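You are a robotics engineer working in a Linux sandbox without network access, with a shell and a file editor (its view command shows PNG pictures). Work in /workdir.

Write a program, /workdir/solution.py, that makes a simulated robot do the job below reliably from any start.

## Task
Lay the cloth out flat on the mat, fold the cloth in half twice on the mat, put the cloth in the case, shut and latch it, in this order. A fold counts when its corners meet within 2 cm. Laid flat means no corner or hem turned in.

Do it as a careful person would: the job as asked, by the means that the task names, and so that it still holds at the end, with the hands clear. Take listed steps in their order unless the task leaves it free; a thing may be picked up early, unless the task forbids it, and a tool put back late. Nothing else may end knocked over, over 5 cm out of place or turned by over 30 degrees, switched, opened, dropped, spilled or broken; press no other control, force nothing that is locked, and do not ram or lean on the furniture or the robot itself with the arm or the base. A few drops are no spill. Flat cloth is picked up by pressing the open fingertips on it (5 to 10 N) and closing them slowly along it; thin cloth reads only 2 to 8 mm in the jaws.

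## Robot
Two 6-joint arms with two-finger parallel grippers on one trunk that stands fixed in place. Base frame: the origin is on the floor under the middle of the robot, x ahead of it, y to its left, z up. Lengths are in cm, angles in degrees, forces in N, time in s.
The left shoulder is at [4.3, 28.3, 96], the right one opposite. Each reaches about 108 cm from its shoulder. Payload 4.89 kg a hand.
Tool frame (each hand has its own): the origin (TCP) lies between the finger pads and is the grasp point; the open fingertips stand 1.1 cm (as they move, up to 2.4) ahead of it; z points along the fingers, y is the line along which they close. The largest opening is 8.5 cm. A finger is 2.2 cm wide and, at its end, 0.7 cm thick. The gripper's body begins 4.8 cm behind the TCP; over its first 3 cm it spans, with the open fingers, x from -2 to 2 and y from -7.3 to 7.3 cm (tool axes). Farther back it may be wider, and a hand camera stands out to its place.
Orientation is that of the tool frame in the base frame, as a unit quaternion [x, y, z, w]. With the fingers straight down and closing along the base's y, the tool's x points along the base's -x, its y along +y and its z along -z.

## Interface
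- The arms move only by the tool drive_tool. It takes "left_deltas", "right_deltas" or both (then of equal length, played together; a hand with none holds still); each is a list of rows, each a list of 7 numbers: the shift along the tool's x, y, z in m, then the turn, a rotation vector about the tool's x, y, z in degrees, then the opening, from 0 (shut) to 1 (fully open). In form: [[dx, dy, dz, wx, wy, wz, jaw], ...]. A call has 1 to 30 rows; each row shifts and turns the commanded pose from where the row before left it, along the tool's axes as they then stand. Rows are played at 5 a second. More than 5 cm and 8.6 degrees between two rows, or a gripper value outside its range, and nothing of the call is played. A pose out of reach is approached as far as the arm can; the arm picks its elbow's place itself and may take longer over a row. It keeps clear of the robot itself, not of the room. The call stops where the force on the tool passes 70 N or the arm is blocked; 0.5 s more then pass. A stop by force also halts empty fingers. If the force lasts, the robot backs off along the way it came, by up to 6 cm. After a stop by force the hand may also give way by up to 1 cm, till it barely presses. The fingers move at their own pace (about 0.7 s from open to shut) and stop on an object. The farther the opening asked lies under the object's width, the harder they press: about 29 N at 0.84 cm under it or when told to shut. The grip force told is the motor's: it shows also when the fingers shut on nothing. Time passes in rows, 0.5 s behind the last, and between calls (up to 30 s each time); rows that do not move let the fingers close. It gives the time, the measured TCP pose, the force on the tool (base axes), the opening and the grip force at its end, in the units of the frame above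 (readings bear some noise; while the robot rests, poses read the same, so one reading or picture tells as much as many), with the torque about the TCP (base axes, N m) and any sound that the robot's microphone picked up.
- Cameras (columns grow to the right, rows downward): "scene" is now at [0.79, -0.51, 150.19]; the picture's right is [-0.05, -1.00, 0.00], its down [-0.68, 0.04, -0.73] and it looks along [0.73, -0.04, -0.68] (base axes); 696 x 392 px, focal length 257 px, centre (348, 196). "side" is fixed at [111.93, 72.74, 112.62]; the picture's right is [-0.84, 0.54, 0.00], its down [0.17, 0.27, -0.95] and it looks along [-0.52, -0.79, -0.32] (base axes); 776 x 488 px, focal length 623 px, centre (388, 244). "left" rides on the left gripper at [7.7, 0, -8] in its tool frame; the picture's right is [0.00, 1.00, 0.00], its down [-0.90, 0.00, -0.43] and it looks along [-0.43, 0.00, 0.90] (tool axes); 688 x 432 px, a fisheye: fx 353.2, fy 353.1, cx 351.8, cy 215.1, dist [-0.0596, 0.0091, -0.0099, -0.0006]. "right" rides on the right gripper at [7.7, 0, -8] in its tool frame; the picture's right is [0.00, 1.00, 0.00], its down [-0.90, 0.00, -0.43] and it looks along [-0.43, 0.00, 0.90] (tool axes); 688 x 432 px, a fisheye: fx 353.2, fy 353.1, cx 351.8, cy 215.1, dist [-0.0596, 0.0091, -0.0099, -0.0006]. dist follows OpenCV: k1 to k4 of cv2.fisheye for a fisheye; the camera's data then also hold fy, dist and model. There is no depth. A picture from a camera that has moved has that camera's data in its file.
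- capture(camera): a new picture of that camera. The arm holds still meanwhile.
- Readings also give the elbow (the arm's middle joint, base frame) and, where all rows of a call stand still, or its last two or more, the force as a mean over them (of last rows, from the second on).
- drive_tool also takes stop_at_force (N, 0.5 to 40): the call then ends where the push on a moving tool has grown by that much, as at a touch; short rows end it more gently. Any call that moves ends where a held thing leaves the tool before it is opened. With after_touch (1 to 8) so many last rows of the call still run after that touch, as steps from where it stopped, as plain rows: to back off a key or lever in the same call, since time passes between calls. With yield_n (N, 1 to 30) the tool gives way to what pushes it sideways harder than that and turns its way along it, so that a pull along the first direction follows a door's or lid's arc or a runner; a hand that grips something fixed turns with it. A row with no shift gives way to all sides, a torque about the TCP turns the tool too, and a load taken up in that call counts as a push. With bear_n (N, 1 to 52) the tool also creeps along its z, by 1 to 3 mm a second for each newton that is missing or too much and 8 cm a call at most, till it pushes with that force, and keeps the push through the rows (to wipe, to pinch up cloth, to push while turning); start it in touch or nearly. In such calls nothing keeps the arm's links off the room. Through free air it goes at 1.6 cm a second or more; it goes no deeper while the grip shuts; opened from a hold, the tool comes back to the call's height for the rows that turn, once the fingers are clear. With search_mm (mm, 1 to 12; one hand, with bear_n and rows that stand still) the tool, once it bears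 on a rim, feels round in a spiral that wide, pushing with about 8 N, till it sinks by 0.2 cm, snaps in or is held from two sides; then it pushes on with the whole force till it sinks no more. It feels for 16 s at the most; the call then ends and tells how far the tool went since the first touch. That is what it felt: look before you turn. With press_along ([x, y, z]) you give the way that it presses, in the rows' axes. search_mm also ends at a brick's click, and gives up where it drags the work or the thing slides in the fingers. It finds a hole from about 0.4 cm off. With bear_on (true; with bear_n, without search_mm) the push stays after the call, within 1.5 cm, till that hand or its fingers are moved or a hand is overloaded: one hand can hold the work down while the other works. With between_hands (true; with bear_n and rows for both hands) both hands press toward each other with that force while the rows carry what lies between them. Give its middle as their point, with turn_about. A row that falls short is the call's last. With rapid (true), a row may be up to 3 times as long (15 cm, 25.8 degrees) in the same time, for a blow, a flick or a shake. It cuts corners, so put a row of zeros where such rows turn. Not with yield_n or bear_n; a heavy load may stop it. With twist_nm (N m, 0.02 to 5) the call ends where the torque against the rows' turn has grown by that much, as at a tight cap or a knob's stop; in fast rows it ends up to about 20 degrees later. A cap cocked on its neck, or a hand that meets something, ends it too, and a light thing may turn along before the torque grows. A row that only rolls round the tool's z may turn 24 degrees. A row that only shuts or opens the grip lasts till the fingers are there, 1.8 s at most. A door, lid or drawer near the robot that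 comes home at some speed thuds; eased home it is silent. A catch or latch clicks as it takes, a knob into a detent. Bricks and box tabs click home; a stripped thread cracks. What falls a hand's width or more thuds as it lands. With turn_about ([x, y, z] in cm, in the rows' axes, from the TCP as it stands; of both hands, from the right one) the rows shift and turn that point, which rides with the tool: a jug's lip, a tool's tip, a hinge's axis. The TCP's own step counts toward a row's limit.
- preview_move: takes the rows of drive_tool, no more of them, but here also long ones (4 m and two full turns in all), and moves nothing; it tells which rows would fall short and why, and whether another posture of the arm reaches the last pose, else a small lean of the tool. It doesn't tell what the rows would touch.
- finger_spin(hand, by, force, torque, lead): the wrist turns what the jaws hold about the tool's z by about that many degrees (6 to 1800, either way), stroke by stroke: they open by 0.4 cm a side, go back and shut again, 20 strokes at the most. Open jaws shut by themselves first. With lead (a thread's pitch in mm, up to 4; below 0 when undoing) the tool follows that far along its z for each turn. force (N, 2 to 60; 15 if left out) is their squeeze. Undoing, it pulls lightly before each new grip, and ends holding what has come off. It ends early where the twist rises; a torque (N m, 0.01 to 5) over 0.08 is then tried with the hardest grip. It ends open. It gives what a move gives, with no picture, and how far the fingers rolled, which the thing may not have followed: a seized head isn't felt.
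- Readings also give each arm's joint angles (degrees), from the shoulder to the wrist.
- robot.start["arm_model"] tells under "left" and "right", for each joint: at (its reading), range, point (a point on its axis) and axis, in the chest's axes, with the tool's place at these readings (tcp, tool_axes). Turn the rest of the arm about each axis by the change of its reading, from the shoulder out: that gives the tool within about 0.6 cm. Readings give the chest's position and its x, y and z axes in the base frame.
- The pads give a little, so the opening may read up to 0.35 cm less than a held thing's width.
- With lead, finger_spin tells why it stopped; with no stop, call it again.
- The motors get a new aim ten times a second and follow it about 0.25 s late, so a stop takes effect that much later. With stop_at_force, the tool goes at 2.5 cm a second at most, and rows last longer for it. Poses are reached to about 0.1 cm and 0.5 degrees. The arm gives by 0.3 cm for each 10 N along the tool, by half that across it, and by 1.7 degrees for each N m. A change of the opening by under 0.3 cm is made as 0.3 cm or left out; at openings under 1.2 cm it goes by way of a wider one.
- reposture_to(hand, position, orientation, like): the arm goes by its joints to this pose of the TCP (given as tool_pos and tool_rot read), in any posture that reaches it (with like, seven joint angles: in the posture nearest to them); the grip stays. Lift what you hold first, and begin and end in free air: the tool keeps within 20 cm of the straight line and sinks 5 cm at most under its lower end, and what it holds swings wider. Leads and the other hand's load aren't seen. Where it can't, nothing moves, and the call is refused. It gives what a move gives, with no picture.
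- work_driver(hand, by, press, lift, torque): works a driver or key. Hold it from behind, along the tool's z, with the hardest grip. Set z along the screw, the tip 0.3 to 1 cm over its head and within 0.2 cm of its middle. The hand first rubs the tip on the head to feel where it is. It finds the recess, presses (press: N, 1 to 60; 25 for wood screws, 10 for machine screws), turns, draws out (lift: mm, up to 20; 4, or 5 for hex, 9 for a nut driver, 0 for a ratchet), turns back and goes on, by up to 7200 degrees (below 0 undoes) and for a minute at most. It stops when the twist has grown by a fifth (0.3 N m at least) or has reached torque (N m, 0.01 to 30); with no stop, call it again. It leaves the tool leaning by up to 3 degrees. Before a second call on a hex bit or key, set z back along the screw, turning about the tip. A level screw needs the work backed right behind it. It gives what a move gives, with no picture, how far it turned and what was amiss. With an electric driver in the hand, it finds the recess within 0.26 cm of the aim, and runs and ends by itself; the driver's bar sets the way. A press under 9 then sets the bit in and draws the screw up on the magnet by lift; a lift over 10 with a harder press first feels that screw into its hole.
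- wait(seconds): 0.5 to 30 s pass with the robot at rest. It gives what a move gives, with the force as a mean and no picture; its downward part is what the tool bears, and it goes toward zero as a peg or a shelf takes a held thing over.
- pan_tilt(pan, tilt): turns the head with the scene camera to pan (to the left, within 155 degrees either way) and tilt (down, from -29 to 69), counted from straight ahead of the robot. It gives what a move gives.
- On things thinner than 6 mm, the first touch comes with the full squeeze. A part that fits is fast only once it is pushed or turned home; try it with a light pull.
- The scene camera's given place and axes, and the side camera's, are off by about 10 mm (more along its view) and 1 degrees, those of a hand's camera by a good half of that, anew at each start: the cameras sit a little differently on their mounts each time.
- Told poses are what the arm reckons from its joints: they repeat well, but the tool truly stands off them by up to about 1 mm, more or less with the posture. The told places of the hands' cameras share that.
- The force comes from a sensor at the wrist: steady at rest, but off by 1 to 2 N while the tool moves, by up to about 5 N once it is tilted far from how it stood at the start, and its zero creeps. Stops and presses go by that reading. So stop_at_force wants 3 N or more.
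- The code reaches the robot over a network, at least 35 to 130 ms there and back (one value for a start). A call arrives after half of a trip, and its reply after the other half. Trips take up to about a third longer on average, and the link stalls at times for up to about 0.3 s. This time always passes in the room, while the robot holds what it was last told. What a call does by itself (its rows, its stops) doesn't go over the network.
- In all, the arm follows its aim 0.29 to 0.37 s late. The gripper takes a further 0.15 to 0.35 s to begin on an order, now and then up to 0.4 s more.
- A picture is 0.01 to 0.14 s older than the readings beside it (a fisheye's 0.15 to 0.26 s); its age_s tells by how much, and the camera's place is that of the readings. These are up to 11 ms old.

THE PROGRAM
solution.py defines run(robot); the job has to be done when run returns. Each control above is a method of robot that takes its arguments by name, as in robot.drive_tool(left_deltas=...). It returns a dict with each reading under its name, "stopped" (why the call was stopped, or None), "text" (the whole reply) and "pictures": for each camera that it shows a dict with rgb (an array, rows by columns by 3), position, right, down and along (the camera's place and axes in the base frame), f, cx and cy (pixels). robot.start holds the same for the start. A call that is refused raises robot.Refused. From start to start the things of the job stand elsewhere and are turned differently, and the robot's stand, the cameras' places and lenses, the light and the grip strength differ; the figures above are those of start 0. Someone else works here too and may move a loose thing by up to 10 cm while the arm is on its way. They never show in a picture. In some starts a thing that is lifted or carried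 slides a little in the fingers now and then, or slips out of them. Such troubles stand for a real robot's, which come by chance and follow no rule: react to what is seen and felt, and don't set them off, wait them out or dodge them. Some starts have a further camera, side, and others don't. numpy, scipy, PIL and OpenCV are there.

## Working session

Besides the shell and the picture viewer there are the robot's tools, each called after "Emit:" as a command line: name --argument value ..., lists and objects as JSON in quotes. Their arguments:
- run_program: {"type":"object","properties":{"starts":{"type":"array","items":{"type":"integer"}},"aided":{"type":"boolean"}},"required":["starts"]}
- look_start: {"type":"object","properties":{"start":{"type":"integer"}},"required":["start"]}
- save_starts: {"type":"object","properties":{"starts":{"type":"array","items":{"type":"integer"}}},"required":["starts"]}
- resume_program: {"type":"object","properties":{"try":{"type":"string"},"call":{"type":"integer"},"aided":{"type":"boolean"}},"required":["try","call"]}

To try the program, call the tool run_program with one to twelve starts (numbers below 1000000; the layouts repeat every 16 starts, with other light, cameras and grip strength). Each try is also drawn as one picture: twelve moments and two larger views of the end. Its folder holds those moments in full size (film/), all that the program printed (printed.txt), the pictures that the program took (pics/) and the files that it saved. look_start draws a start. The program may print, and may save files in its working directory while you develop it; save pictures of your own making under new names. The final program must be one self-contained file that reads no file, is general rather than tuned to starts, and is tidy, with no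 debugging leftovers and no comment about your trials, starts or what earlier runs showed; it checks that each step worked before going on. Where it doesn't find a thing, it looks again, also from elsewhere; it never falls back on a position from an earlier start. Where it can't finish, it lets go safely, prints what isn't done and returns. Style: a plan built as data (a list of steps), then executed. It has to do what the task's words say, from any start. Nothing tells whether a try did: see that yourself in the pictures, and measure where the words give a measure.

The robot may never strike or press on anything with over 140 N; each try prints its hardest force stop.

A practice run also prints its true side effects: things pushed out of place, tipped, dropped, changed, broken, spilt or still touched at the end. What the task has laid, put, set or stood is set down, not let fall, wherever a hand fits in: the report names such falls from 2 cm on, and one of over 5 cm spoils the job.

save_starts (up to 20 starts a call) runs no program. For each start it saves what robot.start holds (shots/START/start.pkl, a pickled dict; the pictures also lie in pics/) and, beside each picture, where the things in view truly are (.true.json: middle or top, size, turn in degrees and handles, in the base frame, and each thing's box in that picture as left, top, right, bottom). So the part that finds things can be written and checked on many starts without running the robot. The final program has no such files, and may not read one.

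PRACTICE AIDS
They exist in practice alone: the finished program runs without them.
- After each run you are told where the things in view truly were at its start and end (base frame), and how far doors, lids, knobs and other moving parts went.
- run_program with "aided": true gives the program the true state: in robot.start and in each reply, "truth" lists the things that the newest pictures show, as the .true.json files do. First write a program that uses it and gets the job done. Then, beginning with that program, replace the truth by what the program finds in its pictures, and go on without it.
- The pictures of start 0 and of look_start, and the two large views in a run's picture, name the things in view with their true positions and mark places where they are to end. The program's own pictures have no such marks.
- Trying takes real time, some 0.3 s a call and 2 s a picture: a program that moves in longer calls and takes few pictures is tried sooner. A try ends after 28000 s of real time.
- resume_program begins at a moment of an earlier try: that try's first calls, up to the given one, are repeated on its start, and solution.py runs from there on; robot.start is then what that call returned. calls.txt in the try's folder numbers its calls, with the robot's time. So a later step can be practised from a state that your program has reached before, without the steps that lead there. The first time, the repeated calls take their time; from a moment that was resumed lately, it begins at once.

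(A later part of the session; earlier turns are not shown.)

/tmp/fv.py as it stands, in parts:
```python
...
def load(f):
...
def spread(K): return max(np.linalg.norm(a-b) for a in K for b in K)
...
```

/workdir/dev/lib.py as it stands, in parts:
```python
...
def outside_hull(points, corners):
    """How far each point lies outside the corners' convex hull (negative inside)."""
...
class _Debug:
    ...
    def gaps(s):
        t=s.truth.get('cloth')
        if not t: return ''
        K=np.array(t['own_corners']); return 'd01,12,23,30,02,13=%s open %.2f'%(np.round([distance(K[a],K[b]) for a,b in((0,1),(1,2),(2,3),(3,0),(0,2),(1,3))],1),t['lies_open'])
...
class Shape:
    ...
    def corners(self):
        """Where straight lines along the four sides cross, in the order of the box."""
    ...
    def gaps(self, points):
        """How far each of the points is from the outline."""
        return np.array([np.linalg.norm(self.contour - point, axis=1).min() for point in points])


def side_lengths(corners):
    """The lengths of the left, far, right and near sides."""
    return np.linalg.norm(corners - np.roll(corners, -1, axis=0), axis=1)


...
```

```bash
cd /workdir; sed -n '/STEP put the case back/,$p' runs/105_start135/log.txt | grep -v "  view\|saved" | cut -c1-250 | head -40; echo; sed -n '/STEP put the case back/,$p' runs/105_start131/log.txt | grep -v "  view\|saved" | cut -c1-250 | head -20
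```

```text
[298 623s] STEP put the case back
[299 626s]   drive  l [ 50.1  47.1 109.5  -0.2  -0.1   0.5] w8.47 F[-1.7 -0.6 -0.5] | r [ 68.4 -52.6 118.2 -25.3   3.4  -1.5] w8.47 F[-0.6  0.2 -0.5]  
[302 630s]   drive  l [ 50.1  47.  109.5  -0.2  -0.1   0.5] w8.47 F[-1.7 -0.5 -0.5] | r [ 68.1 -75.4 118.2  20.1   3.9   1.5] w8.47 F[-0.6  0.7 -0.9]  
[304 630s] case Case(centre=array([ 76.16, -65.45]), yaw=np.float64(89.94601051446749), z=np.float64(74.0600199999), lid=np.float64(110.9194588813552)) 0.92 TRUE {'name': 'case', 'top': [76.0, -65.1, 74.4], 'size': [18.0, 18.0], 'yaw': -180.0, 'centr
[304 630s] carry options [np.float64(3.6), np.float64(7.8), np.float64(0.9), np.float64(1.0)]
[305 637s]   drive  l [ 50.1  47.1 109.5  -0.2  -0.1   0.5] w8.47 F[-1.4 -0.4 -0.7] | r [ 85.3 -66.5  86.1 -89.9   0.1  -0.2] w5.00 F[-0.7  0.2 -0.6]  
[307 637s] in place? 0.97 271
[308 640s]   drive  l [ 50.1  47.1 109.5  -0.2  -0.1   0.5] w8.47 F[-1.5 -0.1 -0.6] | r [ 85.3 -66.5  81.  -89.9   0.1  -0.2] w3.00 F[-0.4  0.8 -0.1]  
[309 643s]   drive {'stop_at_force': 5.0} l [ 50.1  47.1 109.5  -0.2  -0.1   0.5] w8.47 F[-1.4 -0.1 -0.7] | r [ 85.3 -66.5  77.1 -89.9  -0.    0.3] w3.00 F[-0.1  0.8 -0.8]  
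[310 644s]   drive  l [ 50.1  47.1 109.5  -0.2  -0.1   0.5] w8.47 F[-1.5 -0.  -0.6] | r [ 85.2 -66.5  77.1 -89.9  -0.    0.3] w0.30 F[-1.3  0.7 -0.6]  
[311 646s]   drive  l [ 50.1  47.  109.5  -0.2  -0.1   0.5] w8.47 F[-1.5  0.1 -0.7] | r [ 85.4 -66.5  77.8 -90.4   1.   -0. ] w0.33 F[-0.6  0.7 -6.5]  
[312 652s]   drive  l [ 50.   47.1 109.5  -0.2  -0.1   0.5] w8.47 F[-0.2  0.7  0.1] | r [ 65.6 -41.7  79.   84.2   1.7  -1. ] w1.04 F[ 2.  -8.9  6.7]  
[313 653s]   drive  l [ 50.   47.  109.6  -0.2   0.    0.5] w8.47 F[-0.3  0.3 -0.3] | r [ 65.5 -41.6  78.7  85.5   1.6   0.1] w0.89 F[ -9.7 -20.1  25.1]  
[314 654s]   drive {'stop_at_force': 8.0} l [ 50.1  47.  109.5  -0.2  -0.1   0.5] w8.47 F[-0.4 -0.6  0.5] | r [ 65.5 -41.6  78.7  85.4   2.5   0.3] w0.89 F[-0.2 -1.3  1.7] stopped in row 4 (right hand): the force on the tool changed by as much as was
[315 656s]   drive  l [ 50.   47.1 109.5  -0.2  -0.1   0.5] w8.47 F[-0.6 -0.4  0.4] | r [ 65.6 -41.6  78.8  85.3   3.3   0.4] w3.00 F[-1.1  0.5 -0.5]  
[316 662s]   drive  l [ 50.1  47.1 109.5  -0.2  -0.1   0.5] w8.47 F[-0.4 -0.6  0.5] | r [ 67.6 -29.8 117.8 -25.    2.3  -1.4] w8.47 F[-0.4  0.9 -6.4]  
[317 663s]   drive  l [ 50.1  47.1 109.5  -0.2  -0.1   0.5] w8.47 F[-0.8  0.4  0.6] | r [ 66.6 -30.1 118.1 -24.7   3.6  -1.7] w8.47 F[-1.   0.8 -6. ]  
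[320 667s]   drive  l [ 50.1  47.1 109.5  -0.2  -0.1   0.5] w8.47 F[-0.7  0.6  0.7] | r [ 66.4 -52.9 118.4  20.2   3.5   1.5] w8.47 F[-0.5  1.1 -5.6]  
[322 667s] case Case(centre=array([ 76.29, -58.26]), yaw=np.float64(195.4071334766244), z=np.float64(74.0600199999), lid=112.0) 0.18 TRUE {'name': 'case', 'top': [66.5, -63.7, 121.5], 'size': [18.6, 19.5, 5.8], 'yaw': 133.0, 'centre': [65.5, -61.4, 1
[323 671s]   drive  l [ 50.   47.1 109.5  -0.2  -0.1   0.5] w8.47 F[-1.2  0.9  0.5] | r [ 50.1 -47.2 109.   -0.2   0.1  -0.1] w8.47 F[-1.   0.5 -6. ]  
[327 677s]   drive  l [ 50.1  47.1 109.5  -0.2  -0.1   0.5] w8.47 F[-1.1  0.9  0.7] | r [ 76.5 -61.6 118.4 -24.8   3.6  -1.6] w8.47 F[-0.5  0.7 -6.7]  
[330 681s]   drive  l [ 50.1  47.  109.5  -0.2  -0.1   0.5] w8.47 F[-1.2  0.8  0.3] | r [ 76.2 -84.5 118.4  19.9  12.9  -4.4] w8.47 F[-1.   1.5 -6.2]  
[332 681s] case Case(centre=array([ 86.93, -77.26]), yaw=np.float64(153.07302218127705), z=np.float64(74.0600199999), lid=112.0) 0.11 TRUE {'name': 'case', 'top': [75.5, -93.9, 121.8], 'size': [18.6, 19.5, 5.8], 'yaw': 162.0, 'centre': [74.5, -91.6, 
[341 681s] TROUBLE the case is nowhere to be seen
[342 694s]   drive  l [ 50.1  47.1 109.5  -0.2  -0.1   0.5] w8.47 F[-0.2  0.6  0. ] | r [ 49.9 -47.1 108.8   0.2   0.1  -0.2] w8.47 F[-1.3  0.7 -6.5]  
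[342 694s] STEP put the case back
[343 697s]   drive  l [ 50.1  47.1 109.5  -0.2  -0.1   0.5] w8.47 F[-0.5  0.4 -0.2] | r [ 66.7 -30.  118.  -25.    3.4  -1.6] w8.47 F[-0.3  0.6 -6.1]  
[346 701s]   drive  l [ 50.1  47.1 109.5  -0.2  -0.1   0.5] w8.47 F[-0.3  0.4 -0.5] | r [ 66.2 -52.8 118.4  19.9   3.5   1.4] w8.47 F[-0.3  1.2 -6.1]  
[348 701s] case Case(centre=array([ 88.57, -52.07]), yaw=np.float64(37.159109254413764), z=np.float64(74.0600199999), lid=np.float64(415.66063164131054)) 0.27 TRUE {'name': 'case', 'top': [66.3, -63.5, 121.3], 'size': [18.6, 19.5, 5.8], 'yaw': 140.0,
[349 707s]   drive  l [ 50.1  47.1 109.5  -0.2  -0.1   0.5] w8.47 F[-0.1  0.2 -0.6] | r [ 50.  -47.1 109.1  -0.1   0.3   0.2] w8.47 F[-0.5  0.5 -5.9]  
[353 712s]   drive  l [ 50.1  47.1 109.5  -0.2  -0.1   0.5] w8.47 F[-0.4  0.2 -0.8] | r [ 72.  -60.9 118.3 -25.1   3.7  -2. ] w8.47 F[ 0.2  0.8 -7. ]  
[356 716s]   drive  l [ 50.1  47.  109.5  -0.2  -0.1   0.5] w8.47 F[-0.6  0.3  0. ] | r [ 71.6 -83.8 118.2  20.3   6.6  -0.6] w8.47 F[-0.5  1.2 -6.9]  
[358 716s] case Case(centre=array([ 96.9, -84.3]), yaw=np.float64(40.3770216007643), z=np.float64(74.0600199999), lid=np.float64(416.067751273889)) 0.18 TRUE {'name': 'case', 'top': [71.6, -94.3, 121.5], 'size': [18.6, 19.5, 5.8], 'yaw': 143.0, 'cent
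[367 716s] TROUBLE the case is nowhere to be seen
[368 731s]   drive  l [ 50.   47.1 109.5  -0.2  -0.1   0.5] w8.47 F[-1.  -0.4  0.1] | r [ 50.1 -47.1 108.8  -0.1   0.5   0.1] w8.47 F[-0.5  0.6 -5.8]  
[368 731s] STEP put the case back
[369 734s]   drive  l [ 50.1  47.1 109.5  -0.2  -0.1   0.5] w8.47 F[-1.1  0.2  0.1] | r [ 66.7 -29.9 117.9 -24.8   3.7  -1.8] w8.47 F[-0.6  0.6 -6.6]  
[372 738s]   drive  l [ 50.1  47.1 109.5  -0.2  -0.1   0.5] w8.47 F[-1.   0.7  0.2] | r [ 66.2 -52.8 118.5  19.9   3.1   1.4] w8.47 F[-1.   1.4 -6.2]  
[374 738s] case Case(centre=array([ 88.57, -52.15]), yaw=np.float64(36.260508996559366), z=np.float64(74.0600199999), lid=np.float64(56.76878881712048)) 0.28 TRUE {'name': 'case', 'top': [66.1, -63.5, 121.4], 'size': [18.6, 19.5, 5.8], 'yaw': 138.0, 
[375 743s]   drive  l [ 50.1  47.1 109.5  -0.2  -0.1   0.5] w8.47 F[-0.9  0.7  0. ] | r [ 50.  -47.1 108.9  -0.2   0.5  -0.2] w8.47 F[-0.6  0.7 -5.9]  

[332 654s] STEP put the case back
[333 658s]   drive  l [ 50.   47.  109.2   0.1  -0.1   0.1] w8.52 F[ 0.4  0.7 -0.4] | r [ 68.2 -32.4 118.2 -24.7   3.3  -2. ] w8.48 F[0.2 0.2 0. ]  
[336 662s]   drive  l [ 50.   47.  109.2   0.1  -0.1   0.1] w8.52 F[ 0.2  0.7 -0.1] | r [ 67.9 -55.1 118.1  19.7   3.9   1.5] w8.48 F[ 0.2  1.3 -0.3]  
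[338 662s] case Case(centre=array([ 76.21, -45.25]), yaw=np.float64(89.17883701904236), z=np.float64(74.01001999992), lid=np.float64(110.60492616485325)) 0.82 TRUE {'name': 'case', 'top': [76.0, -44.9, 74.4], 'size': [18.0, 18.0], 'yaw': 180.0, 'cent
[338 662s] carry options [np.float64(0.8), np.float64(0.8), np.float64(0.8), np.float64(0.9)]
[339 667s]   drive  l [ 50.   47.  109.2   0.1  -0.1   0.1] w8.52 F[0.4 0.1 0. ] | r [ 67.2 -44.1  85.9  89.    0.2  -0. ] w5.00 F[-0.3  0.4 -0.1]  
[341 667s] in place? 0.98 257
[342 670s]   drive  l [ 50.   47.  109.2   0.1  -0.1   0.1] w8.52 F[0.4 0.7 0. ] | r [ 67.1 -44.1  81.   89.    0.2  -0. ] w3.00 F[-0.1  0.1  0.1]  
[343 673s]   drive {'stop_at_force': 5.0} l [ 50.   47.  109.2   0.1  -0.1   0.1] w8.52 F[-0.1  0.7 -0.1] | r [ 67.1 -44.1  77.   89.6   0.2  -0. ] w3.00 F[0.2 0.1 0.1]  
[344 674s]   drive  l [ 50.   47.  109.2   0.1  -0.1   0.1] w8.52 F[ 0.3  0.6 -0.2] | r [ 67.  -44.1  77.   89.6  -0.4   0.1] w0.28 F[-1.5  0.5  0.5]  
[345 675s]   drive  l [ 50.   47.  109.2   0.1  -0.1   0.1] w8.52 F[-0.1  0.9 -0.1] | r [ 67.  -44.2  77.7  89.1  -0.7   0.4] w0.32 F[-0.7  0.1 -6.5]  
[346 680s]   drive  l [ 50.   47.  109.2   0.1  -0.1   0.1] w8.52 F[-0.3  0.4  0. ] | r [ 81.  -21.2  78.2  36.1   1.1  -0.4] w0.32 F[-0.3  0.  -6.3]  
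[347 681s]   drive {'stop_at_force': 8.0} l [ 50.   47.  109.2   0.1  -0.1   0.1] w8.52 F[-0.4  0.6 -0.1] | r [ 80.9 -21.3  77.2  35.7  -0.1  -0.9] w0.28 F[ 0.9  1.3 -2.2]  
[348 682s]   drive  l [ 50.   47.  109.2   0.1  -0.1   0.1] w8.52 F[-0.2  0.6 -0. ] | r [ 80.9 -21.3  77.1  35.7  -0.2  -0.1] w3.00 F[-0.   0.4 -0.4]  
[349 687s]   drive  l [ 50.   47.  109.2   0.1  -0.1   0.1] w8.52 F[-0.1  0.4  0.2] | r [ 77.4 -16.5 118.1 -25.    3.7  -1.6] w8.52 F[-0.3  0.4  0.2]  
[352 691s]   drive  l [ 50.   47.  109.2   0.1  -0.1   0.1] w8.52 F[-0.2  0.2  0. ] | r [ 77.2 -39.3 118.2  20.1   3.6   1.6] w8.52 F[-0.1  0.8 -0.6]  
[354 691s] case Case(centre=array([ 85.29, -29.38]), yaw=np.float64(35.88033033083868), z=np.float64(74.01001999992), lid=np.float64(110.60492616485325)) 0.85 TRUE {'name': 'case', 'top': [85.7, -29.1, 74.5], 'size': [18.0, 18.0], 'yaw': 126.0, 'cent
[354 691s] STEP shut the lid
[355 694s]   drive  l [ 50.   47.  109.2   0.1  -0.1   0.1] w8.52 F[-0.1  0.7 -0.1] | r [ 77.3 -16.6 118.  -25.1   3.8  -2. ] w8.52 F[-0.9  0.4  0. ]  
[358 698s]   drive  l [ 50.   47.  109.2   0.1  -0.1   0.1] w8.52 F[ 0.2  0.6 -0.3] | r [ 77.  -39.4 118.1  19.8   3.9   1.7] w8.52 F[-0.2  1.   0.1]  
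```

```bash
cd /workdir; cat /tmp/fv.py; ls runs/*/folded_*.pkl | cut -d_ -f1 | sort | uniq -c; ls runs/*/stowed_*.pkl | cut -d_ -f1 | sort | uniq -c
```

```text
import sys; sys.path.insert(0,'/workdir/dev')
from off import *
import lib
def load(f):
    d=pickle.load(open(f,'rb')); job=SimpleNamespace(mat=Mat(**d['mat']),case=Case(**d['case']),side=d['side'],brink=d['brink'])
    views=[]
    for cam,pic,ta,pos,ax,kinds in d['views']:
        v=View(cam,pic,ta); v.position,v.axes,v.kinds=pos,ax,kinds; views.append(v)
    K=np.array(d['truth']['cloth']['own_corners'])
    if 'stowed' in f: s=Shape(job,views,Grid(job.case.centre,30,0.12),job.case.z+0.6)
    else: s=Shape(job,views,Grid(np.array(d['truth']['cloth']['centre'][:2]),30,0.12))
    return job,views,s,K
def spread(K): return max(np.linalg.norm(a-b) for a in K for b in K)
if __name__=='__main__':
    kind=sys.argv[1]; fs=sum((sorted(glob.glob('/workdir/runs/%s_start*/%s_*.pkl'%(r,kind))) for r in sys.argv[2].split(',')),[])
    ims=[]
    for f in fs:
        job,views,s,K=load(f); idx=3 if kind=='folded' else 1
        C=s.corners(); ex=side_lengths(C)-job.side/2; est=0.5+ex[[idx-1,idx]].mean()+1.3*s.gaps(C)[idx]
        if est<float(sys.argv[3]) and spread(K)<1.85: continue
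        g=Grid(s.middle,19,0.06); z=job.mat.z+0.2 if kind=='folded' else job.case.z+0.6
        v=views[-1] if kind=='folded' else views[0]
        im=v.from_above(g,z,np.ascontiguousarray(v.picture['rgb'][:,:,::-1])); im=np.clip(im*(200/np.percentile(im[...,2],95)),0,255).astype(np.uint8)
        px=lambda p:tuple(int(round(x)) for x in ((np.asarray(p[:2])-g.origin)/g.cell)[::-1])
        cv2.polylines(im,[np.array([px(p) for p in C])],True,(255,255,255),1)
        for p in K: cv2.circle(im,px(p),3,(0,0,255),1)
        im=np.ascontiguousarray(im[::-1,::-1]); cv2.putText(im,'%s e%.1f t%.1f'%(f.split('/')[3].replace('_start','/'),est,spread(K)),(3,14),0,.5,(255,255,255),1); ims.append(im)
    while len(ims)%6: ims.append(0*ims[0])
    cv2.imwrite('/tmp/m.png',np.vstack([np.hstack(ims[i:i+6]) for i in range(0,len(ims),6)]))
     10 runs/096
     12 runs/097
      1 runs/099
      1 runs/100
     15 runs/102
     13 runs/103
     10 runs/104
     12 runs/105
      4 runs/097
      1 runs/100
      1 runs/101
      8 runs/102
     12 runs/103
      7 runs/104
      8 runs/105
```

```bash
cd /workdir; cat > /tmp/ft.py <<'E'
exec(open('/tmp/fv.py').read().split("if __name__")[0])
rows=[]
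for kind in('folded','stowed'):
  for f in sorted(glob.glob('/workdir/runs/1*_start*/%s_*.pkl'%kind)):
    try: job,views,s,K=load(f)
    except Exception as e: print(f,e); continue
    if s.area<50: continue
    idx=3 if kind=='folded' else 1
    C=s.corners(); ex=side_lengths(C)-job.side/2; g=s.gaps(C)
    est=0.5+ex[[idx-1,idx]].mean()+1.3*g[idx]
    K2=K[:,:2]
    rows.append((kind,spread(K),f.split('/')[3].replace('_start','/'),spread(K2),np.roll(ex,1-idx),np.roll(g,-idx),outside_hull(s.contour,C).max(),est,s.area/job.side**2))
for r in sorted(rows,key=lambda r:r[:2]): print('%s %.1f (xy %.1f) %-8s ex %s gaps %s out %.2f est %.2f area %.3f'%(r[0],r[1],r[3],r[2],np.round(r[4],2),np.round(r[5],2),r[6],r[7],r[8]))
E
python3 /tmp/ft.py
```

```text
folded 0.4 (xy 0.4) 104/123  ex [0.03 0.09 0.34 0.77] gaps [0.29 0.12 0.3  0.21] out 0.22 est 0.93 area 0.265
folded 0.6 (xy 0.6) 105/140  ex [0.34 0.14 0.47 0.5 ] gaps [0.14 0.26 0.26 0.17] out 0.21 est 0.92 area 0.267
folded 0.6 (xy 0.5) 105/131  ex [-0.12  0.57  0.33  0.29] gaps [0.42 0.24 0.3  0.2 ] out 0.22 est 1.27 area 0.264
folded 0.7 (xy 0.6) 102/82   ex [ 0.6  -0.04 -0.1   0.45] gaps [0.36 0.49 0.19 0.25] out 0.23 est 1.25 area 0.262
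folded 0.7 (xy 0.6) 103/111  ex [0.27 0.31 0.27 0.46] gaps [0.51 0.1  0.21 0.17] out 0.26 est 1.45 area 0.266
folded 0.7 (xy 0.7) 102/87   ex [0.19 0.4  0.2  0.53] gaps [0.13 0.33 0.23 0.41] out 0.15 est 0.96 area 0.266
folded 0.7 (xy 0.7) 104/120  ex [0.14 0.61 0.43 0.38] gaps [0.45 0.29 0.31 0.34] out 0.22 est 1.46 area 0.268
folded 0.8 (xy 0.8) 102/80   ex [0.5  0.13 0.22 0.23] gaps [0.43 0.23 0.32 0.43] out 0.31 est 1.38 area 0.264
folded 0.9 (xy 0.8) 102/92   ex [0.24 0.32 0.36 0.37] gaps [0.18 0.14 0.24 0.34] out 0.20 est 1.01 area 0.266
folded 0.9 (xy 0.9) 103/107  ex [0.34 0.68 0.35 0.37] gaps [0.44 0.36 0.11 0.27] out 0.27 est 1.58 area 0.270
folded 0.9 (xy 0.6) 105/130  ex [0.19 0.36 0.19 0.36] gaps [0.17 0.27 0.18 0.41] out 0.25 est 1.00 area 0.264
folded 1.0 (xy 0.9) 105/136  ex [0.49 0.51 0.4  0.71] gaps [0.43 0.2  0.25 0.35] out 0.17 est 1.56 area 0.273
folded 1.0 (xy 0.9) 104/112  ex [0.19 0.75 0.68 0.37] gaps [0.4  0.45 0.26 0.25] out 0.24 est 1.49 area 0.272
folded 1.0 (xy 0.9) 103/97   ex [0.33 0.14 0.31 0.55] gaps [0.72 0.21 0.3  0.16] out 0.18 est 1.68 area 0.264
folded 1.0 (xy 1.0) 105/135  ex [0.6  0.72 0.47 0.79] gaps [0.49 0.91 0.18 0.39] out 0.19 est 1.80 area 0.275
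folded 1.0 (xy 1.0) 104/113  ex [0.19 0.74 0.51 0.48] gaps [0.22 0.26 0.12 0.27] out 0.27 est 1.25 area 0.272
folded 1.0 (xy 0.6) 103/99   ex [0.4  0.18 0.42 0.61] gaps [0.39 0.19 0.24 0.23] out 0.24 est 1.29 area 0.269
folded 1.0 (xy 1.0) 103/103  ex [0.23 0.67 0.45 0.3 ] gaps [0.64 0.2  0.37 0.28] out 0.24 est 1.79 area 0.269
folded 1.1 (xy 0.9) 104/124  ex [0.57 0.69 0.21 0.35] gaps [0.76 0.13 0.28 0.56] out 0.25 est 2.12 area 0.270
folded 1.1 (xy 1.1) 102/89   ex [0.77 0.15 0.13 0.55] gaps [0.44 0.34 0.19 0.42] out 0.21 est 1.54 area 0.269
folded 1.1 (xy 1.1) 102/85   ex [0.12 0.8  0.44 0.37] gaps [0.3  0.22 0.21 0.17] out 0.33 est 1.35 area 0.271
folded 1.1 (xy 1.1) 105/132  ex [0.27 1.06 0.57 0.49] gaps [0.38 0.32 0.16 0.32] out 0.25 est 1.66 area 0.276
folded 1.2 (xy 0.9) 102/84   ex [0.65 0.38 0.21 0.66] gaps [0.35 0.51 0.08 0.38] out 0.21 est 1.46 area 0.271
folded 1.2 (xy 1.1) 105/140  ex [0.37 1.07 0.26 0.46] gaps [0.93 0.18 0.13 0.43] out 0.21 est 2.43 area 0.273
folded 1.2 (xy 0.7) 103/107  ex [0.44 0.21 0.11 0.26] gaps [0.5  0.1  0.33 0.23] out 0.18 est 1.48 area 0.263
folded 1.2 (xy 1.1) 104/114  ex [0.18 0.35 0.05 0.26] gaps [0.27 0.25 0.19 0.32] out 0.23 est 1.12 area 0.262
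folded 1.2 (xy 1.2) 103/96   ex [0.6  0.02 0.29 0.6 ] gaps [0.31 0.25 0.29 0.29] out 0.17 est 1.22 area 0.267
folded 1.2 (xy 1.2) 104/115  ex [0.75 1.06 0.32 0.63] gaps [0.84 0.15 0.12 0.3 ] out 0.21 est 2.50 area 0.279
folded 1.3 (xy 1.3) 105/138  ex [0.38 0.74 0.44 0.63] gaps [0.56 0.15 0.27 0.15] out 0.23 est 1.79 area 0.274
folded 1.3 (xy 1.3) 105/128  ex [0.16 1.02 0.3  0.4 ] gaps [0.86 0.28 0.18 0.2 ] out 0.24 est 2.20 area 0.270
folded 1.3 (xy 1.3) 100/53   ex [0.29 0.42 0.47 0.44] gaps [0.76 0.28 0.3  0.38] out 0.20 est 1.84 area 0.268
folded 1.3 (xy 1.3) 102/80   ex [0.14 0.61 0.59 0.44] gaps [0.71 0.14 0.39 0.18] out 0.24 est 1.80 area 0.270
folded 1.4 (xy 1.3) 104/116  ex [-0.11  0.81  0.43  0.49] gaps [0.29 0.25 0.41 0.41] out 0.14 est 1.22 area 0.268
folded 1.4 (xy 1.0) 105/129  ex [0.22 0.46 0.25 0.52] gaps [0.2  0.36 0.19 0.44] out 0.28 est 1.10 area 0.267
folded 1.4 (xy 1.4) 103/106  ex [0.61 0.96 0.61 0.42] gaps [0.25 0.69 0.16 0.69] out 0.25 est 1.61 area 0.277
folded 1.5 (xy 1.5) 102/83   ex [1.5  0.32 0.48 0.75] gaps [0.27 0.4  0.28 0.45] out 0.29 est 1.77 area 0.282
folded 1.6 (xy 1.6) 104/117  ex [0.31 0.68 0.26 0.18] gaps [0.66 0.53 0.13 0.09] out 0.26 est 1.86 area 0.267
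folded 1.6 (xy 1.1) 102/86   ex [0.61 0.3  0.16 0.57] gaps [0.79 0.23 0.13 0.08] out 0.17 est 1.98 area 0.269
folded 1.6 (xy 1.1) 103/108  ex [0.17 0.49 0.61 0.38] gaps [0.51 0.26 0.37 0.37] out 0.26 est 1.49 area 0.268
folded 1.9 (xy 1.9) 103/101  ex [0.79 0.89 0.33 0.41] gaps [0.75 0.49 0.39 0.39] out 0.29 est 2.32 area 0.275
folded 1.9 (xy 1.3) 105/134  ex [ 0.21  0.73 -0.11  0.3 ] gaps [1.02 0.18 0.28 0.06] out 0.25 est 2.30 area 0.263
folded 2.3 (xy 1.9) 102/86   ex [0.27 0.46 0.18 0.46] gaps [0.46 0.32 0.16 0.25] out 0.20 est 1.46 area 0.267
folded 2.3 (xy 2.1) 103/98   ex [ 0.25 -0.18  0.23  0.56] gaps [0.28 0.13 0.32 0.16] out 0.17 est 0.89 area 0.262
folded 2.3 (xy 2.1) 102/81   ex [0.98 0.04 0.48 0.54] gaps [1.06 0.49 0.2  0.15] out 0.20 est 2.39 area 0.270
folded 2.6 (xy 2.6) 102/87   ex [ 0.56 -0.01  0.07  0.81] gaps [0.6  0.12 0.3  0.14] out 0.34 est 1.56 area 0.266
folded 2.7 (xy 2.6) 103/96   ex [0.24 0.3  0.4  0.43] gaps [0.22 0.3  0.13 0.21] out 0.21 est 1.06 area 0.266
folded 2.7 (xy 1.3) 104/127  ex [ 0.14  0.19 -0.04  0.47] gaps [0.58 0.35 0.32 0.2 ] out 0.21 est 1.42 area 0.259
folded 2.8 (xy 2.5) 105/134  ex [0.42 0.61 0.23 0.75] gaps [1.08 0.2  0.28 0.1 ] out 0.26 est 2.42 area 0.271
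folded 3.1 (xy 3.1) 103/100  ex [0.44 0.47 0.21 0.5 ] gaps [0.47 0.23 0.34 0.36] out 0.24 est 1.56 area 0.268
folded 3.2 (xy 3.2) 102/90   ex [0.44 0.84 0.41 0.52] gaps [0.76 0.19 0.27 0.22] out 0.11 est 2.12 area 0.273
folded 4.1 (xy 4.1) 102/85   ex [1.84 0.15 0.24 0.41] gaps [0.42 0.13 0.08 1.62] out 0.40 est 2.04 area 0.277
stowed 0.9 (xy 0.9) 105/136  ex [ 0.57 -0.03  0.6  -0.39] gaps [0.48 0.24 0.18 0.3 ] out 0.29 est 1.40 area 0.260
stowed 0.9 (xy 0.9) 103/108  ex [ 0.77  0.18  0.42 -0.22] gaps [0.79 0.16 0.06 0.2 ] out 0.19 est 2.00 area 0.264
stowed 0.9 (xy 0.9) 104/116  ex [ 0.22 -0.15  0.56 -0.22] gaps [0.4  0.31 0.27 0.23] out 0.16 est 1.06 area 0.257
stowed 0.9 (xy 0.9) 104/120  ex [ 0.43 -0.05  0.56 -0.39] gaps [0.45 0.36 0.06 0.37] out 0.19 est 1.28 area 0.258
stowed 1.0 (xy 0.9) 105/131  ex [ 0.42 -0.06  0.62 -0.47] gaps [0.58 0.39 0.05 0.13] out 0.27 est 1.44 area 0.259
stowed 1.0 (xy 1.0) 102/92   ex [ 0.88  0.17  0.25 -0.25] gaps [0.76 0.27 0.17 0.16] out 0.34 est 2.02 area 0.262
stowed 1.1 (xy 1.1) 103/97   ex [ 0.34  0.66  0.34 -0.31] gaps [0.7  0.45 0.21 0.89] out 0.17 est 1.92 area 0.260
stowed 1.2 (xy 1.0) 104/112  ex [ 0.53  0.1   0.39 -0.24] gaps [0.46 0.17 0.02 0.23] out 0.35 est 1.41 area 0.261
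stowed 1.2 (xy 1.2) 104/113  ex [ 1.03 -0.05  0.62  0.15] gaps [0.62 0.41 0.14 0.53] out 0.54 est 1.79 area 0.270
stowed 1.2 (xy 1.2) 105/132  ex [ 0.41  0.2   0.93 -0.15] gaps [0.47 0.65 0.08 0.12] out 0.41 est 1.41 area 0.266
stowed 1.2 (xy 0.9) 105/138  ex [0.68 0.38 0.7  0.17] gaps [0.5  0.19 0.16 0.19] out 0.24 est 1.68 area 0.272
stowed 1.2 (xy 1.2) 105/128  ex [ 1.45  0.06  0.74 -0.19] gaps [0.67 0.25 0.19 0.38] out 0.46 est 2.12 area 0.272
stowed 1.3 (xy 1.3) 105/135  ex [0.37 0.55 0.88 0.14] gaps [0.34 0.53 0.1  0.86] out 0.31 est 1.40 area 0.271
stowed 1.4 (xy 1.4) 102/80   ex [-0.09  0.29  0.29 -0.02] gaps [0.58 0.26 0.11 0.25] out 0.46 est 1.35 area 0.259
stowed 1.4 (xy 1.1) 104/127  ex [ 0.14  0.1   0.7  -0.24] gaps [0.42 0.37 0.07 0.51] out 0.34 est 1.16 area 0.260
stowed 1.4 (xy 1.2) 103/103  ex [ 0.65  0.1   0.67 -0.03] gaps [0.91 0.4  0.09 0.3 ] out 0.27 est 2.06 area 0.266
stowed 1.5 (xy 1.5) 103/107  ex [ 0.65  0.12  0.92 -0.49] gaps [0.6  0.56 0.04 0.2 ] out 0.32 est 1.67 area 0.264
stowed 1.5 (xy 1.5) 103/106  ex [ 0.43  0.03  1.51 -0.11] gaps [0.35 0.9  0.03 0.42] out 0.18 est 1.18 area 0.268
stowed 1.5 (xy 1.5) 103/111  ex [ 0.68  0.14  0.61 -0.47] gaps [0.54 0.49 0.05 0.2 ] out 0.26 est 1.61 area 0.262
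stowed 1.6 (xy 1.6) 103/107  ex [ 1.02  0.19  0.53 -0.53] gaps [0.37 0.21 0.07 0.23] out 0.28 est 1.59 area 0.264
stowed 1.6 (xy 1.6) 104/123  ex [ 1.58 -0.25  0.77  0.63] gaps [0.38 0.25 0.09 0.74] out 0.28 est 1.66 area 0.278
stowed 1.6 (xy 1.6) 105/130  ex [ 1.54 -0.32  0.62 -0.32] gaps [0.88 0.35 0.05 0.22] out 0.26 est 2.25 area 0.266
stowed 1.8 (xy 1.2) 105/129  ex [ 0.44 -0.23  0.57 -0.31] gaps [0.39 0.38 0.13 0.27] out 0.18 est 1.11 area 0.258
stowed 1.9 (xy 1.9) 102/84   ex [ 1.06  0.63  0.58 -0.33] gaps [0.8  0.31 0.16 0.34] out 0.19 est 2.38 area 0.271
stowed 2.5 (xy 2.3) 103/96   ex [ 1.88  0.19  0.51 -0.29] gaps [0.85 0.07 0.05 0.22] out 0.22 est 2.64 area 0.273
stowed 2.7 (xy 2.6) 103/98   ex [ 1.31  0.59  0.85 -0.48] gaps [0.75 0.23 0.05 0.09] out 0.36 est 2.43 area 0.275
stowed 2.8 (xy 2.4) 103/100  ex [ 0.05  0.14  0.97 -0.33] gaps [0.3  0.44 0.06 0.16] out 0.17 est 0.98 area 0.261
stowed 2.9 (xy 2.5) 103/96   ex [1.52 0.27 0.69 0.13] gaps [0.49 0.4  0.06 0.53] out 0.36 est 2.03 area 0.276
stowed 3.1 (xy 2.4) 103/99   ex [ 1.52  0.17  0.91 -0.52] gaps [0.51 0.4  0.12 0.18] out 0.42 est 2.00 area 0.272
stowed 3.3 (xy 3.3) 104/117  ex [ 2.72  1.09  0.22 -0.99] gaps [1.15 0.45 0.2  0.17] out 0.32 est 3.90 area 0.277
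stowed 3.5 (xy 3.2) 102/86   ex [ 1.67  1.15  1.21 -0.51] gaps [1.05 0.38 0.1  0.2 ] out 0.49 est 3.27 area 0.285
stowed 4.1 (xy 4.0) 102/85   ex [ 2.9   1.39  0.08 -0.61] gaps [1.05 0.61 0.13 0.38] out 0.54 est 4.01 area 0.286
stowed 7.1 (xy 6.7) 102/87   ex [1.8  1.74 2.47 0.33] gaps [0.76 2.27 0.1  1.32] out 1.59 est 3.26 area 0.304
stowed 8.5 (xy 8.5) 100/53   ex [ 4.1  -0.78  2.05  0.55] gaps [3.16 1.34 0.06 1.44] out 1.35 est 6.27 area 0.298
stowed 13.6 (xy 13.4) 101/53   ex [ 0.6   0.57 -0.52  2.66] gaps [0.03 2.78 1.04 2.22] out 1.66 est 1.13 area 0.273
stowed 16.1 (xy 15.4) 102/83   ex [ 3.6   2.69 10.25 -1.55] gaps [1.21 3.66 0.77 1.61] out 1.78 est 5.21 area 0.350
stowed 17.0 (xy 16.7) 102/80   ex [ 6.04 -1.24  5.73 -3.04] gaps [0.37 2.54 2.56 1.35] out 1.72 est 3.38 area 0.271
```

```bash
cd /workdir; python3 /tmp/an5.py 105 | cut -c1-900
```

```text
28 
   @129 lay the cloth out flat: <0.30> f? | l3/45:.2 <0.45> L31.8 r1/45:.2 S33.8 <0.44> l2/45:.2 S23.0 <0.68> f? | FACE[0.16, 0.16] S24.5 <1.00> f? 
   @360 fold the cloth once: l2/45:.2(14) 
   @425 fold the cloth again: FACE[0.2, 0.24] <0.27> 
   @490 put the cloth in the case: r2/45:.2(17) FACE[0.24] !!the cloth has come unfolded in the case!! 
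   @588 lay the cloth out flat: <0.28> f? | r1/45:.2(9) <0.31> f? | l2/45:.2 !!the cloth slipped out of the fingers!! 
   @667 lay the cloth out flat: <0.31> f? | l3/45:.32 l3/0:.28 !!the cloth slipped out of the fingers!! 
   @726 lay the cloth out flat: <0.28> f? | l3/45:.2 !!the cloth slipped out of the fingers!! 
   @769 lay the cloth out flat: <0.30> f? | l3/45:.24 l3/0:.2 !!the cloth slipped out of the fingers!! 
   @830 lay the cloth out flat: <0.30> f? | l2/45:.36 l2/0:.32 l2/-45:.28 !!the cloth slipped out of the fingers!! 
   @920 lay the cloth out flat: <0.30> f? | l0/45:.2 <0.36> L28.2 r2/45:.16 !!a hand did not get through (stopped in row 7 !! 
   @1007 lay the cloth out flat: <0.23> f? | l0/45:.28 <0.42> L28.8 r2/45:.0* r2/0:.28 !!a hand did not get through (stopped in row 7 !! 
   @1119 lay the cloth out flat: <0.26> f? | l2/45:.48 l2/0:.24 !!the cloth slipped out of the fingers!! 
   @1196 lay the cloth out flat: <0.25> f? | l3/45:.28 !!the cloth slipped out of the fingers!! 
   @1239 lay the cloth out flat: <0.28> f? |
29 
   @125 lay the cloth out flat: <0.25> f? | l2/45:.2 <0.33> L24.2 r0/45:.15 S24.4 <0.31> <0.32> f? | l1/45:.2 <0.31> L22.8 l2/45:.2 <0.42> L28.3 r0/45:.15 S26.7 <0.36> l1/45:.8 l1/0:.04 l1/-45:.27 S17.3 <0.44> f? | l2/45:.24 <0.38> L26.9 r0/45:.15 S27.5 <0.35> l3/45:.2 S17.8 <0.72> f? | FACE[0.15, 0.2] S24.6 <0.95> f? | <0.95> f? | FACE[0.2, 0.2] S24.9 <0.90> f? | FACE[0.24, 0.2] S25.0 <0.95> f? | <0.96> f? | FACE[0.15, 1.24] FACE[0.15, 1.09] FACE[0.15, 0.2] S21.6 <0.94> f? | FACE[0.15, 0.2] S24.3 <0.96> f? | FACE[0.2, 0.2] S24.4 <0.98> f? | <0.99> f? 
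   @1029 fold the cloth once: l3/45:.2(14) 
   @1090 fold the cloth again: FACE[0.24, 0.24] <0.27> 
   @1150 put the cloth in the case: r3/45:.2(18) FACE[0.24]
30 
   @134 lay the cloth out flat: <0.25> f? | l2/45:.4 l2/0:.22 <0.37> L27.0 r1/45:.29 S26.0 <0.45> l3/45:.25 S18.5 <0.38> f? | l2/45:.22 <0.39> L33.9 r0/45:.22 S33.6 <0.56> l1/45:.22 S21.7 <0.83> f? | FACE[0.14, 0.14] S23.9 <0.99> f? | <1.00> f? 
   @548 fold the cloth once: l2/45:.25(14) 
   @610 fold the cloth again: FACE[0.22, 0.22] <0.27> 
   @674 put the cloth in the case: r2/45:.22(18) FACE[0.25] !!the cloth has come unfolded in the case!! 
   @770 lay the cloth out flat: <0.27> f? | r3/45:.14(8) <0.30> f? | l3/45:.14 l3/0:.22 <0.36> L25.9 r1/45:.0* r1/0:.0* r1/-45:.22 S27.4 <0.50> l0/45:.22 S17.4 <0.60> f? | l1/45:.25 <0.49> L18.7 l3/45:.22 <0.38> L24.7 r1/45:.0* r1/0:.14 r1/-45:.14 r1/45:.14 !!the fingers did not get hold of the cloth!! 
   @1212 lay the cloth out flat: <0.27> f? | l3/45:.36
31 
   @124 lay the cloth out flat: <0.32> f? | l2/45:.2 <0.53> L30.0 r0/45:.2 S29.3 <0.34> l3/45:.2 S18.2 <0.73> f? | !!a hand did not get through (stopped in row 1 !! 
   @281 lay the cloth out flat: <0.72> f? | FACE[0.16, 0.2] S16.0 <0.92> f? | <0.94> f? | FACE[0.16, 0.16] S24.6 <1.00> f? 
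   @442 fold the cloth once: l1/45:.2(14) 
   @502 fold the cloth again: FACE[0.2, 0.24] <0.27> 
   @564 put the cloth in the case: r3/45:.2(18) FACE[0.24]
32 
   @126 lay the cloth out flat: <0.25> f? | l2/45:.24 <0.41> L31.7 r0/45:.19 S33.8 <0.45> l3/45:.19 S19.5 <0.59> f? | FACE[0.17, 0.17] S23.1 <0.99> f? 
   @334 fold the cloth once: l1/45:.24(14) 
   @396 fold the cloth again: FACE[0.19, 0.19] <0.27> 
   @458 put the cloth in the case: r1/45:.17(18) FACE[0.24]
33 
   @127 lay the cloth out flat: <0.30> f? | l2/45:.32 l2/0:.24 <0.33> L25.6 r0/45:.19 S25.1 <0.43> l3/45:.0* l3/0:.0* l3/-45:.24 S22.0 <0.53> f? | l0/0:.72 !!the fingers did not get hold of the cloth!! 
   @381 lay the cloth out flat: <0.52> f? | l2/45:.19 <0.35> L31.3 r0/45:.19 S32.1 <0.36> l3/45:.24 S17.5 <0.69> f? | FACE[0.16, 0.16] S17.0 <0.96> f? | <0.96> f? | FACE[0.16, 0.16] S24.2 <1.00> f? | <0.97> f? | !!the fingers did not get hold of the hem!! 
   @806 lay the cloth out flat: <0.93> f? | l2/45:.19 !!the cloth slipped out of the fingers!! 
   @842 lay the cloth out flat: <0.71> f? | l2/45:.16 !!the cloth slipped out of the fingers!! 
   @880 lay the cloth out flat: <0.52> f? | l0/45:.19 !!the cloth slipped out of the fingers!! 
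   @922 lay the cloth out flat: <0.45> f? | l1/45:.13* l1/0:.19 !!the cloth slipped out of the fingers!! 
   @984 lay the cloth out flat: <0.50> f? | l0/45:.35 l0/0:.24 !!the cloth slipped out of the fingers!! 
   @1054 lay the cloth out flat: <0.39> f? | l0/45:.35 l0/0:.32 l0/-45:.29 !!the cloth slipped out of the fingers!! 
   @1137 lay the cloth out flat: <0.38> f? | l0/45:.29(5) !!the cloth slipped out of the fingers!! 
   @1178 lay the cloth out flat: <0.39> f? | l2/45:.19 !!the cloth slipped out of the fingers!! 
   @1220 lay the cloth out flat: <0.40> f? | l3/45:.19
34 
   @126 lay the cloth out flat: <0.36> f? | l0/45:.24 <0.32> L26.0 r2/45:.2 S26.3 <0.47> l3/45:.44 l3/0:.2 S21.8 <0.70> f? | FACE[0.17, 0.17] S16.8 <1.00> f? 
   @360 fold the cloth once: l0/0:.2(14) 
   @418 fold the cloth again: FACE[1.22, 0.2] FACE[0.24, 0.24] <0.27> !!the corners do not meet on the mat!! 
   @488 lay the cloth out flat: f? | l3/45:.17(15) <0.31> L17.8 l0/45:.2 <0.29> L24.6 r2/45:.17 S25.8 <0.36> l1/45:.17 S16.0 <0.69> f? | FACE[0.2, 0.17] S24.4 <0.98> f? | FACE[0.2, 0.17] S25.1 <0.96> f? | <0.97> f? | FACE[0.2, 0.17] S23.8 <0.95> f? 
   @878 fold the cloth once: l0/45:.2(13) !!the fingers did not take the cloth by its ver!! 
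   @920 lay the cloth out flat: <0.88> f? | FACE[0.17, 0.17] S24.7 <0.99> f? | <1.00> f? | FACE[0.17, 0.17] S25.1 <1.00> f? 
   @1099 fold the cloth once: l0/45:.2(14) 
   @1157 fold the cloth again: FACE[0.2, 0.2] <0.27> !!the corners do not meet on the mat!! 
   @1218 lay the cloth out flat: f? | l0/45:.41(11)
35 
   @134 lay the cloth out flat: <0.27> f? | l2/45:.22 <0.27> L18.8 l0/45:.0*(5) l0/0:.15 <0.43> L23.9 r3/45:.18 S23.8 <0.63> l2/45:.22 S19.2 <0.81> f? | FACE[0.15, 0.15] S24.9 <1.00> f? 
   @404 fold the cloth once: l2/45:.22(14) 
   @467 fold the cloth again: FACE[0.22, 0.18] <0.28> 
   @531 put the cloth in the case: r1/45:.15(17) FACE[0.22] !!the case is nowhere to be seen!! !!the case is nowhere to be seen!! !!the case is nowhere to be seen!! !!the case is nowhere to be seen!! !!the case is nowhere to be seen!! !!the case is nowhere to be seen!! !!the case has been moved!! !!the case is nowhere to be seen!! !!the hand cannot take the case!! !!a hand did not get through (fell short)!! !!a hand did not get through (fell short)!! !!a hand did not get through (fell short)!! !!a hand did not get through (fell short)!! !!a hand did not get through (fell short)!! !!a hand did not get through (fell short)!! !!a hand did not get through (fell short)!! !!a hand did not get through (fell short)!! !!a hand did not get through (fell short)!! !!a hand did not get through (fell short)!! !!a hand did not get through (fell short)!! !!a hand did not get through (fell short)!!
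36 
   @126 lay the cloth out flat: <0.27> f? | l2/45:.19 <0.39> L29.0 r0/45:.19 S29.2 <0.47> l1/45:.24 S20.5 <0.77> f? | FACE[0.16, 0.16] S24.5 <1.00> f? 
   @337 fold the cloth once: l3/45:.19(14) 
   @398 fold the cloth again: FACE[0.19, 0.19] <0.27> 
   @460 put the cloth in the case: r3/45:.16(18) FACE[0.24]
37 
   @126 lay the cloth out flat: <0.24> f? | l2/45:.23 <0.29> L19.1 l0/45:.39 l0/0:.21 <0.32> L23.3 r2/45:.21 S25.3 <0.43> l3/45:.23 S19.4 <0.52> f? | l2/45:.21 <0.26> L20.2 l0/45:.36 l0/0:.23 <0.24> L15.6 l2/45:.16 <0.33> L33.0 r0/45:.16 S35.1 <0.48> l3/45:.21 S21.6 <0.35> f? | l2/45:.21 <0.32> L30.2 r0/45:.0* r0/0:.21(5) S27.3 <0.35> <0.37> f? | l2/45:.29 <0.40> L28.2 r0/45:.23 S30.4 <0.42> l3/45:.29 l3/0:.21 S20.5 <0.30> f? | l2/45:.31 l2/0:.36 l2/-45:.52 <0.27> L27.3 r0/45:.23 S26.8 <0.38> l1/45:.21 S18.0 <0.75> f? | FACE[0.16, 0.21] S24.1 <0.98> f? | <0.99> f? 
   @1167 fold the cloth once: l3/45:.23(14) !!the fingers did not take the cloth by its ver!! 
   @1210 lay the cloth out flat: <0.87> f? |
38 
   @127 lay the cloth out flat: <0.25> f? | l3/45:.15 <0.21> L12.3 l0/45:.24 <0.45> L27.0 r2/45:.24 S28.3 <0.38> l1/45:.2 S18.5 <0.71> f? | FACE[0.2, 0.15] S24.9 <0.96> f? 
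   @398 fold the cloth once: l0/45:.24(13) 
   @458 fold the cloth again: FACE[0.2, 0.2] <0.27> 
   @523 put the cloth in the case: r3/45:.15(18) FACE[0.24] !!the lid is out of reach!! !!the lid is out of reach!! !!the lid is out of reach!! !!the lid is out of reach!! !!the lid is out of reach!! !!the lid is out of reach!! !!the lid is out of reach!! !!the lid is out of reach!! !!the lid is out of reach!! !!the lid is out of reach!! !!the lid is out of reach!! !!the lid is out of reach!! !!the lid is out of reach!! !!the lid is out of reach!! !!the lid is out of reach!! !!the lid is out of reach!! !!the lid is out of reach!! !!the lid is out of reach!! !!the lid is out of reach!! !!the lid is out of reach!! !!the lid is out of reach!!
40 
   @127 lay the cloth out flat: <0.34> f? | l3/45:.27 <0.38> L27.6 r0/45:.2 S29.1 <0.44> l0/45:.2 S16.7 <0.43> f? | l3/45:.2 <0.48> L30.4 r1/45:.2 S31.6 <0.44> l2/45:.27 S19.6 <0.80> f? | FACE[0.17, 0.17] S24.9 <1.00> f? 
   @458 fold the cloth once: l2/45:.2(14) 
   @519 fold the cloth again: FACE[0.2, 0.24] <0.27> !!the corners do not meet on the mat!! 
   @580 lay the cloth out flat: f? | l3/45:.71(10) l3/0:.2(12) <0.35> L25.5 r3/45:.2 S27.2 <0.62> l3/45:.2 S17.3 <0.86> f? | FACE[0.17, 0.17] S24.8 <0.99> f? 
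   @805 fold the cloth once: l3/45:.2(14) 
   @866 fold the cloth again: FACE[0.24, 0.24] <0.26> !!the corners do not meet on the mat!! 
   @927 lay the cloth out flat: f? | l3/45:.27(12) <0.30> L26.7 r0/45:.2 S26.7 <0.47> l1/45:.2 S17.7 <0.60> f? | FACE[0.17, 0.17] S16.8 <0.85> f? | FACE[0.17, 0.17] S21.6 <0.83> f? |
parity 0 turn 0 12 miss 0 thick 4
parity 0 turn 45 62 miss 2 thick 10
parity 1 turn 0 10 miss 2 thick 1
parity 1 turn 45 45 miss 4 thick 5
```

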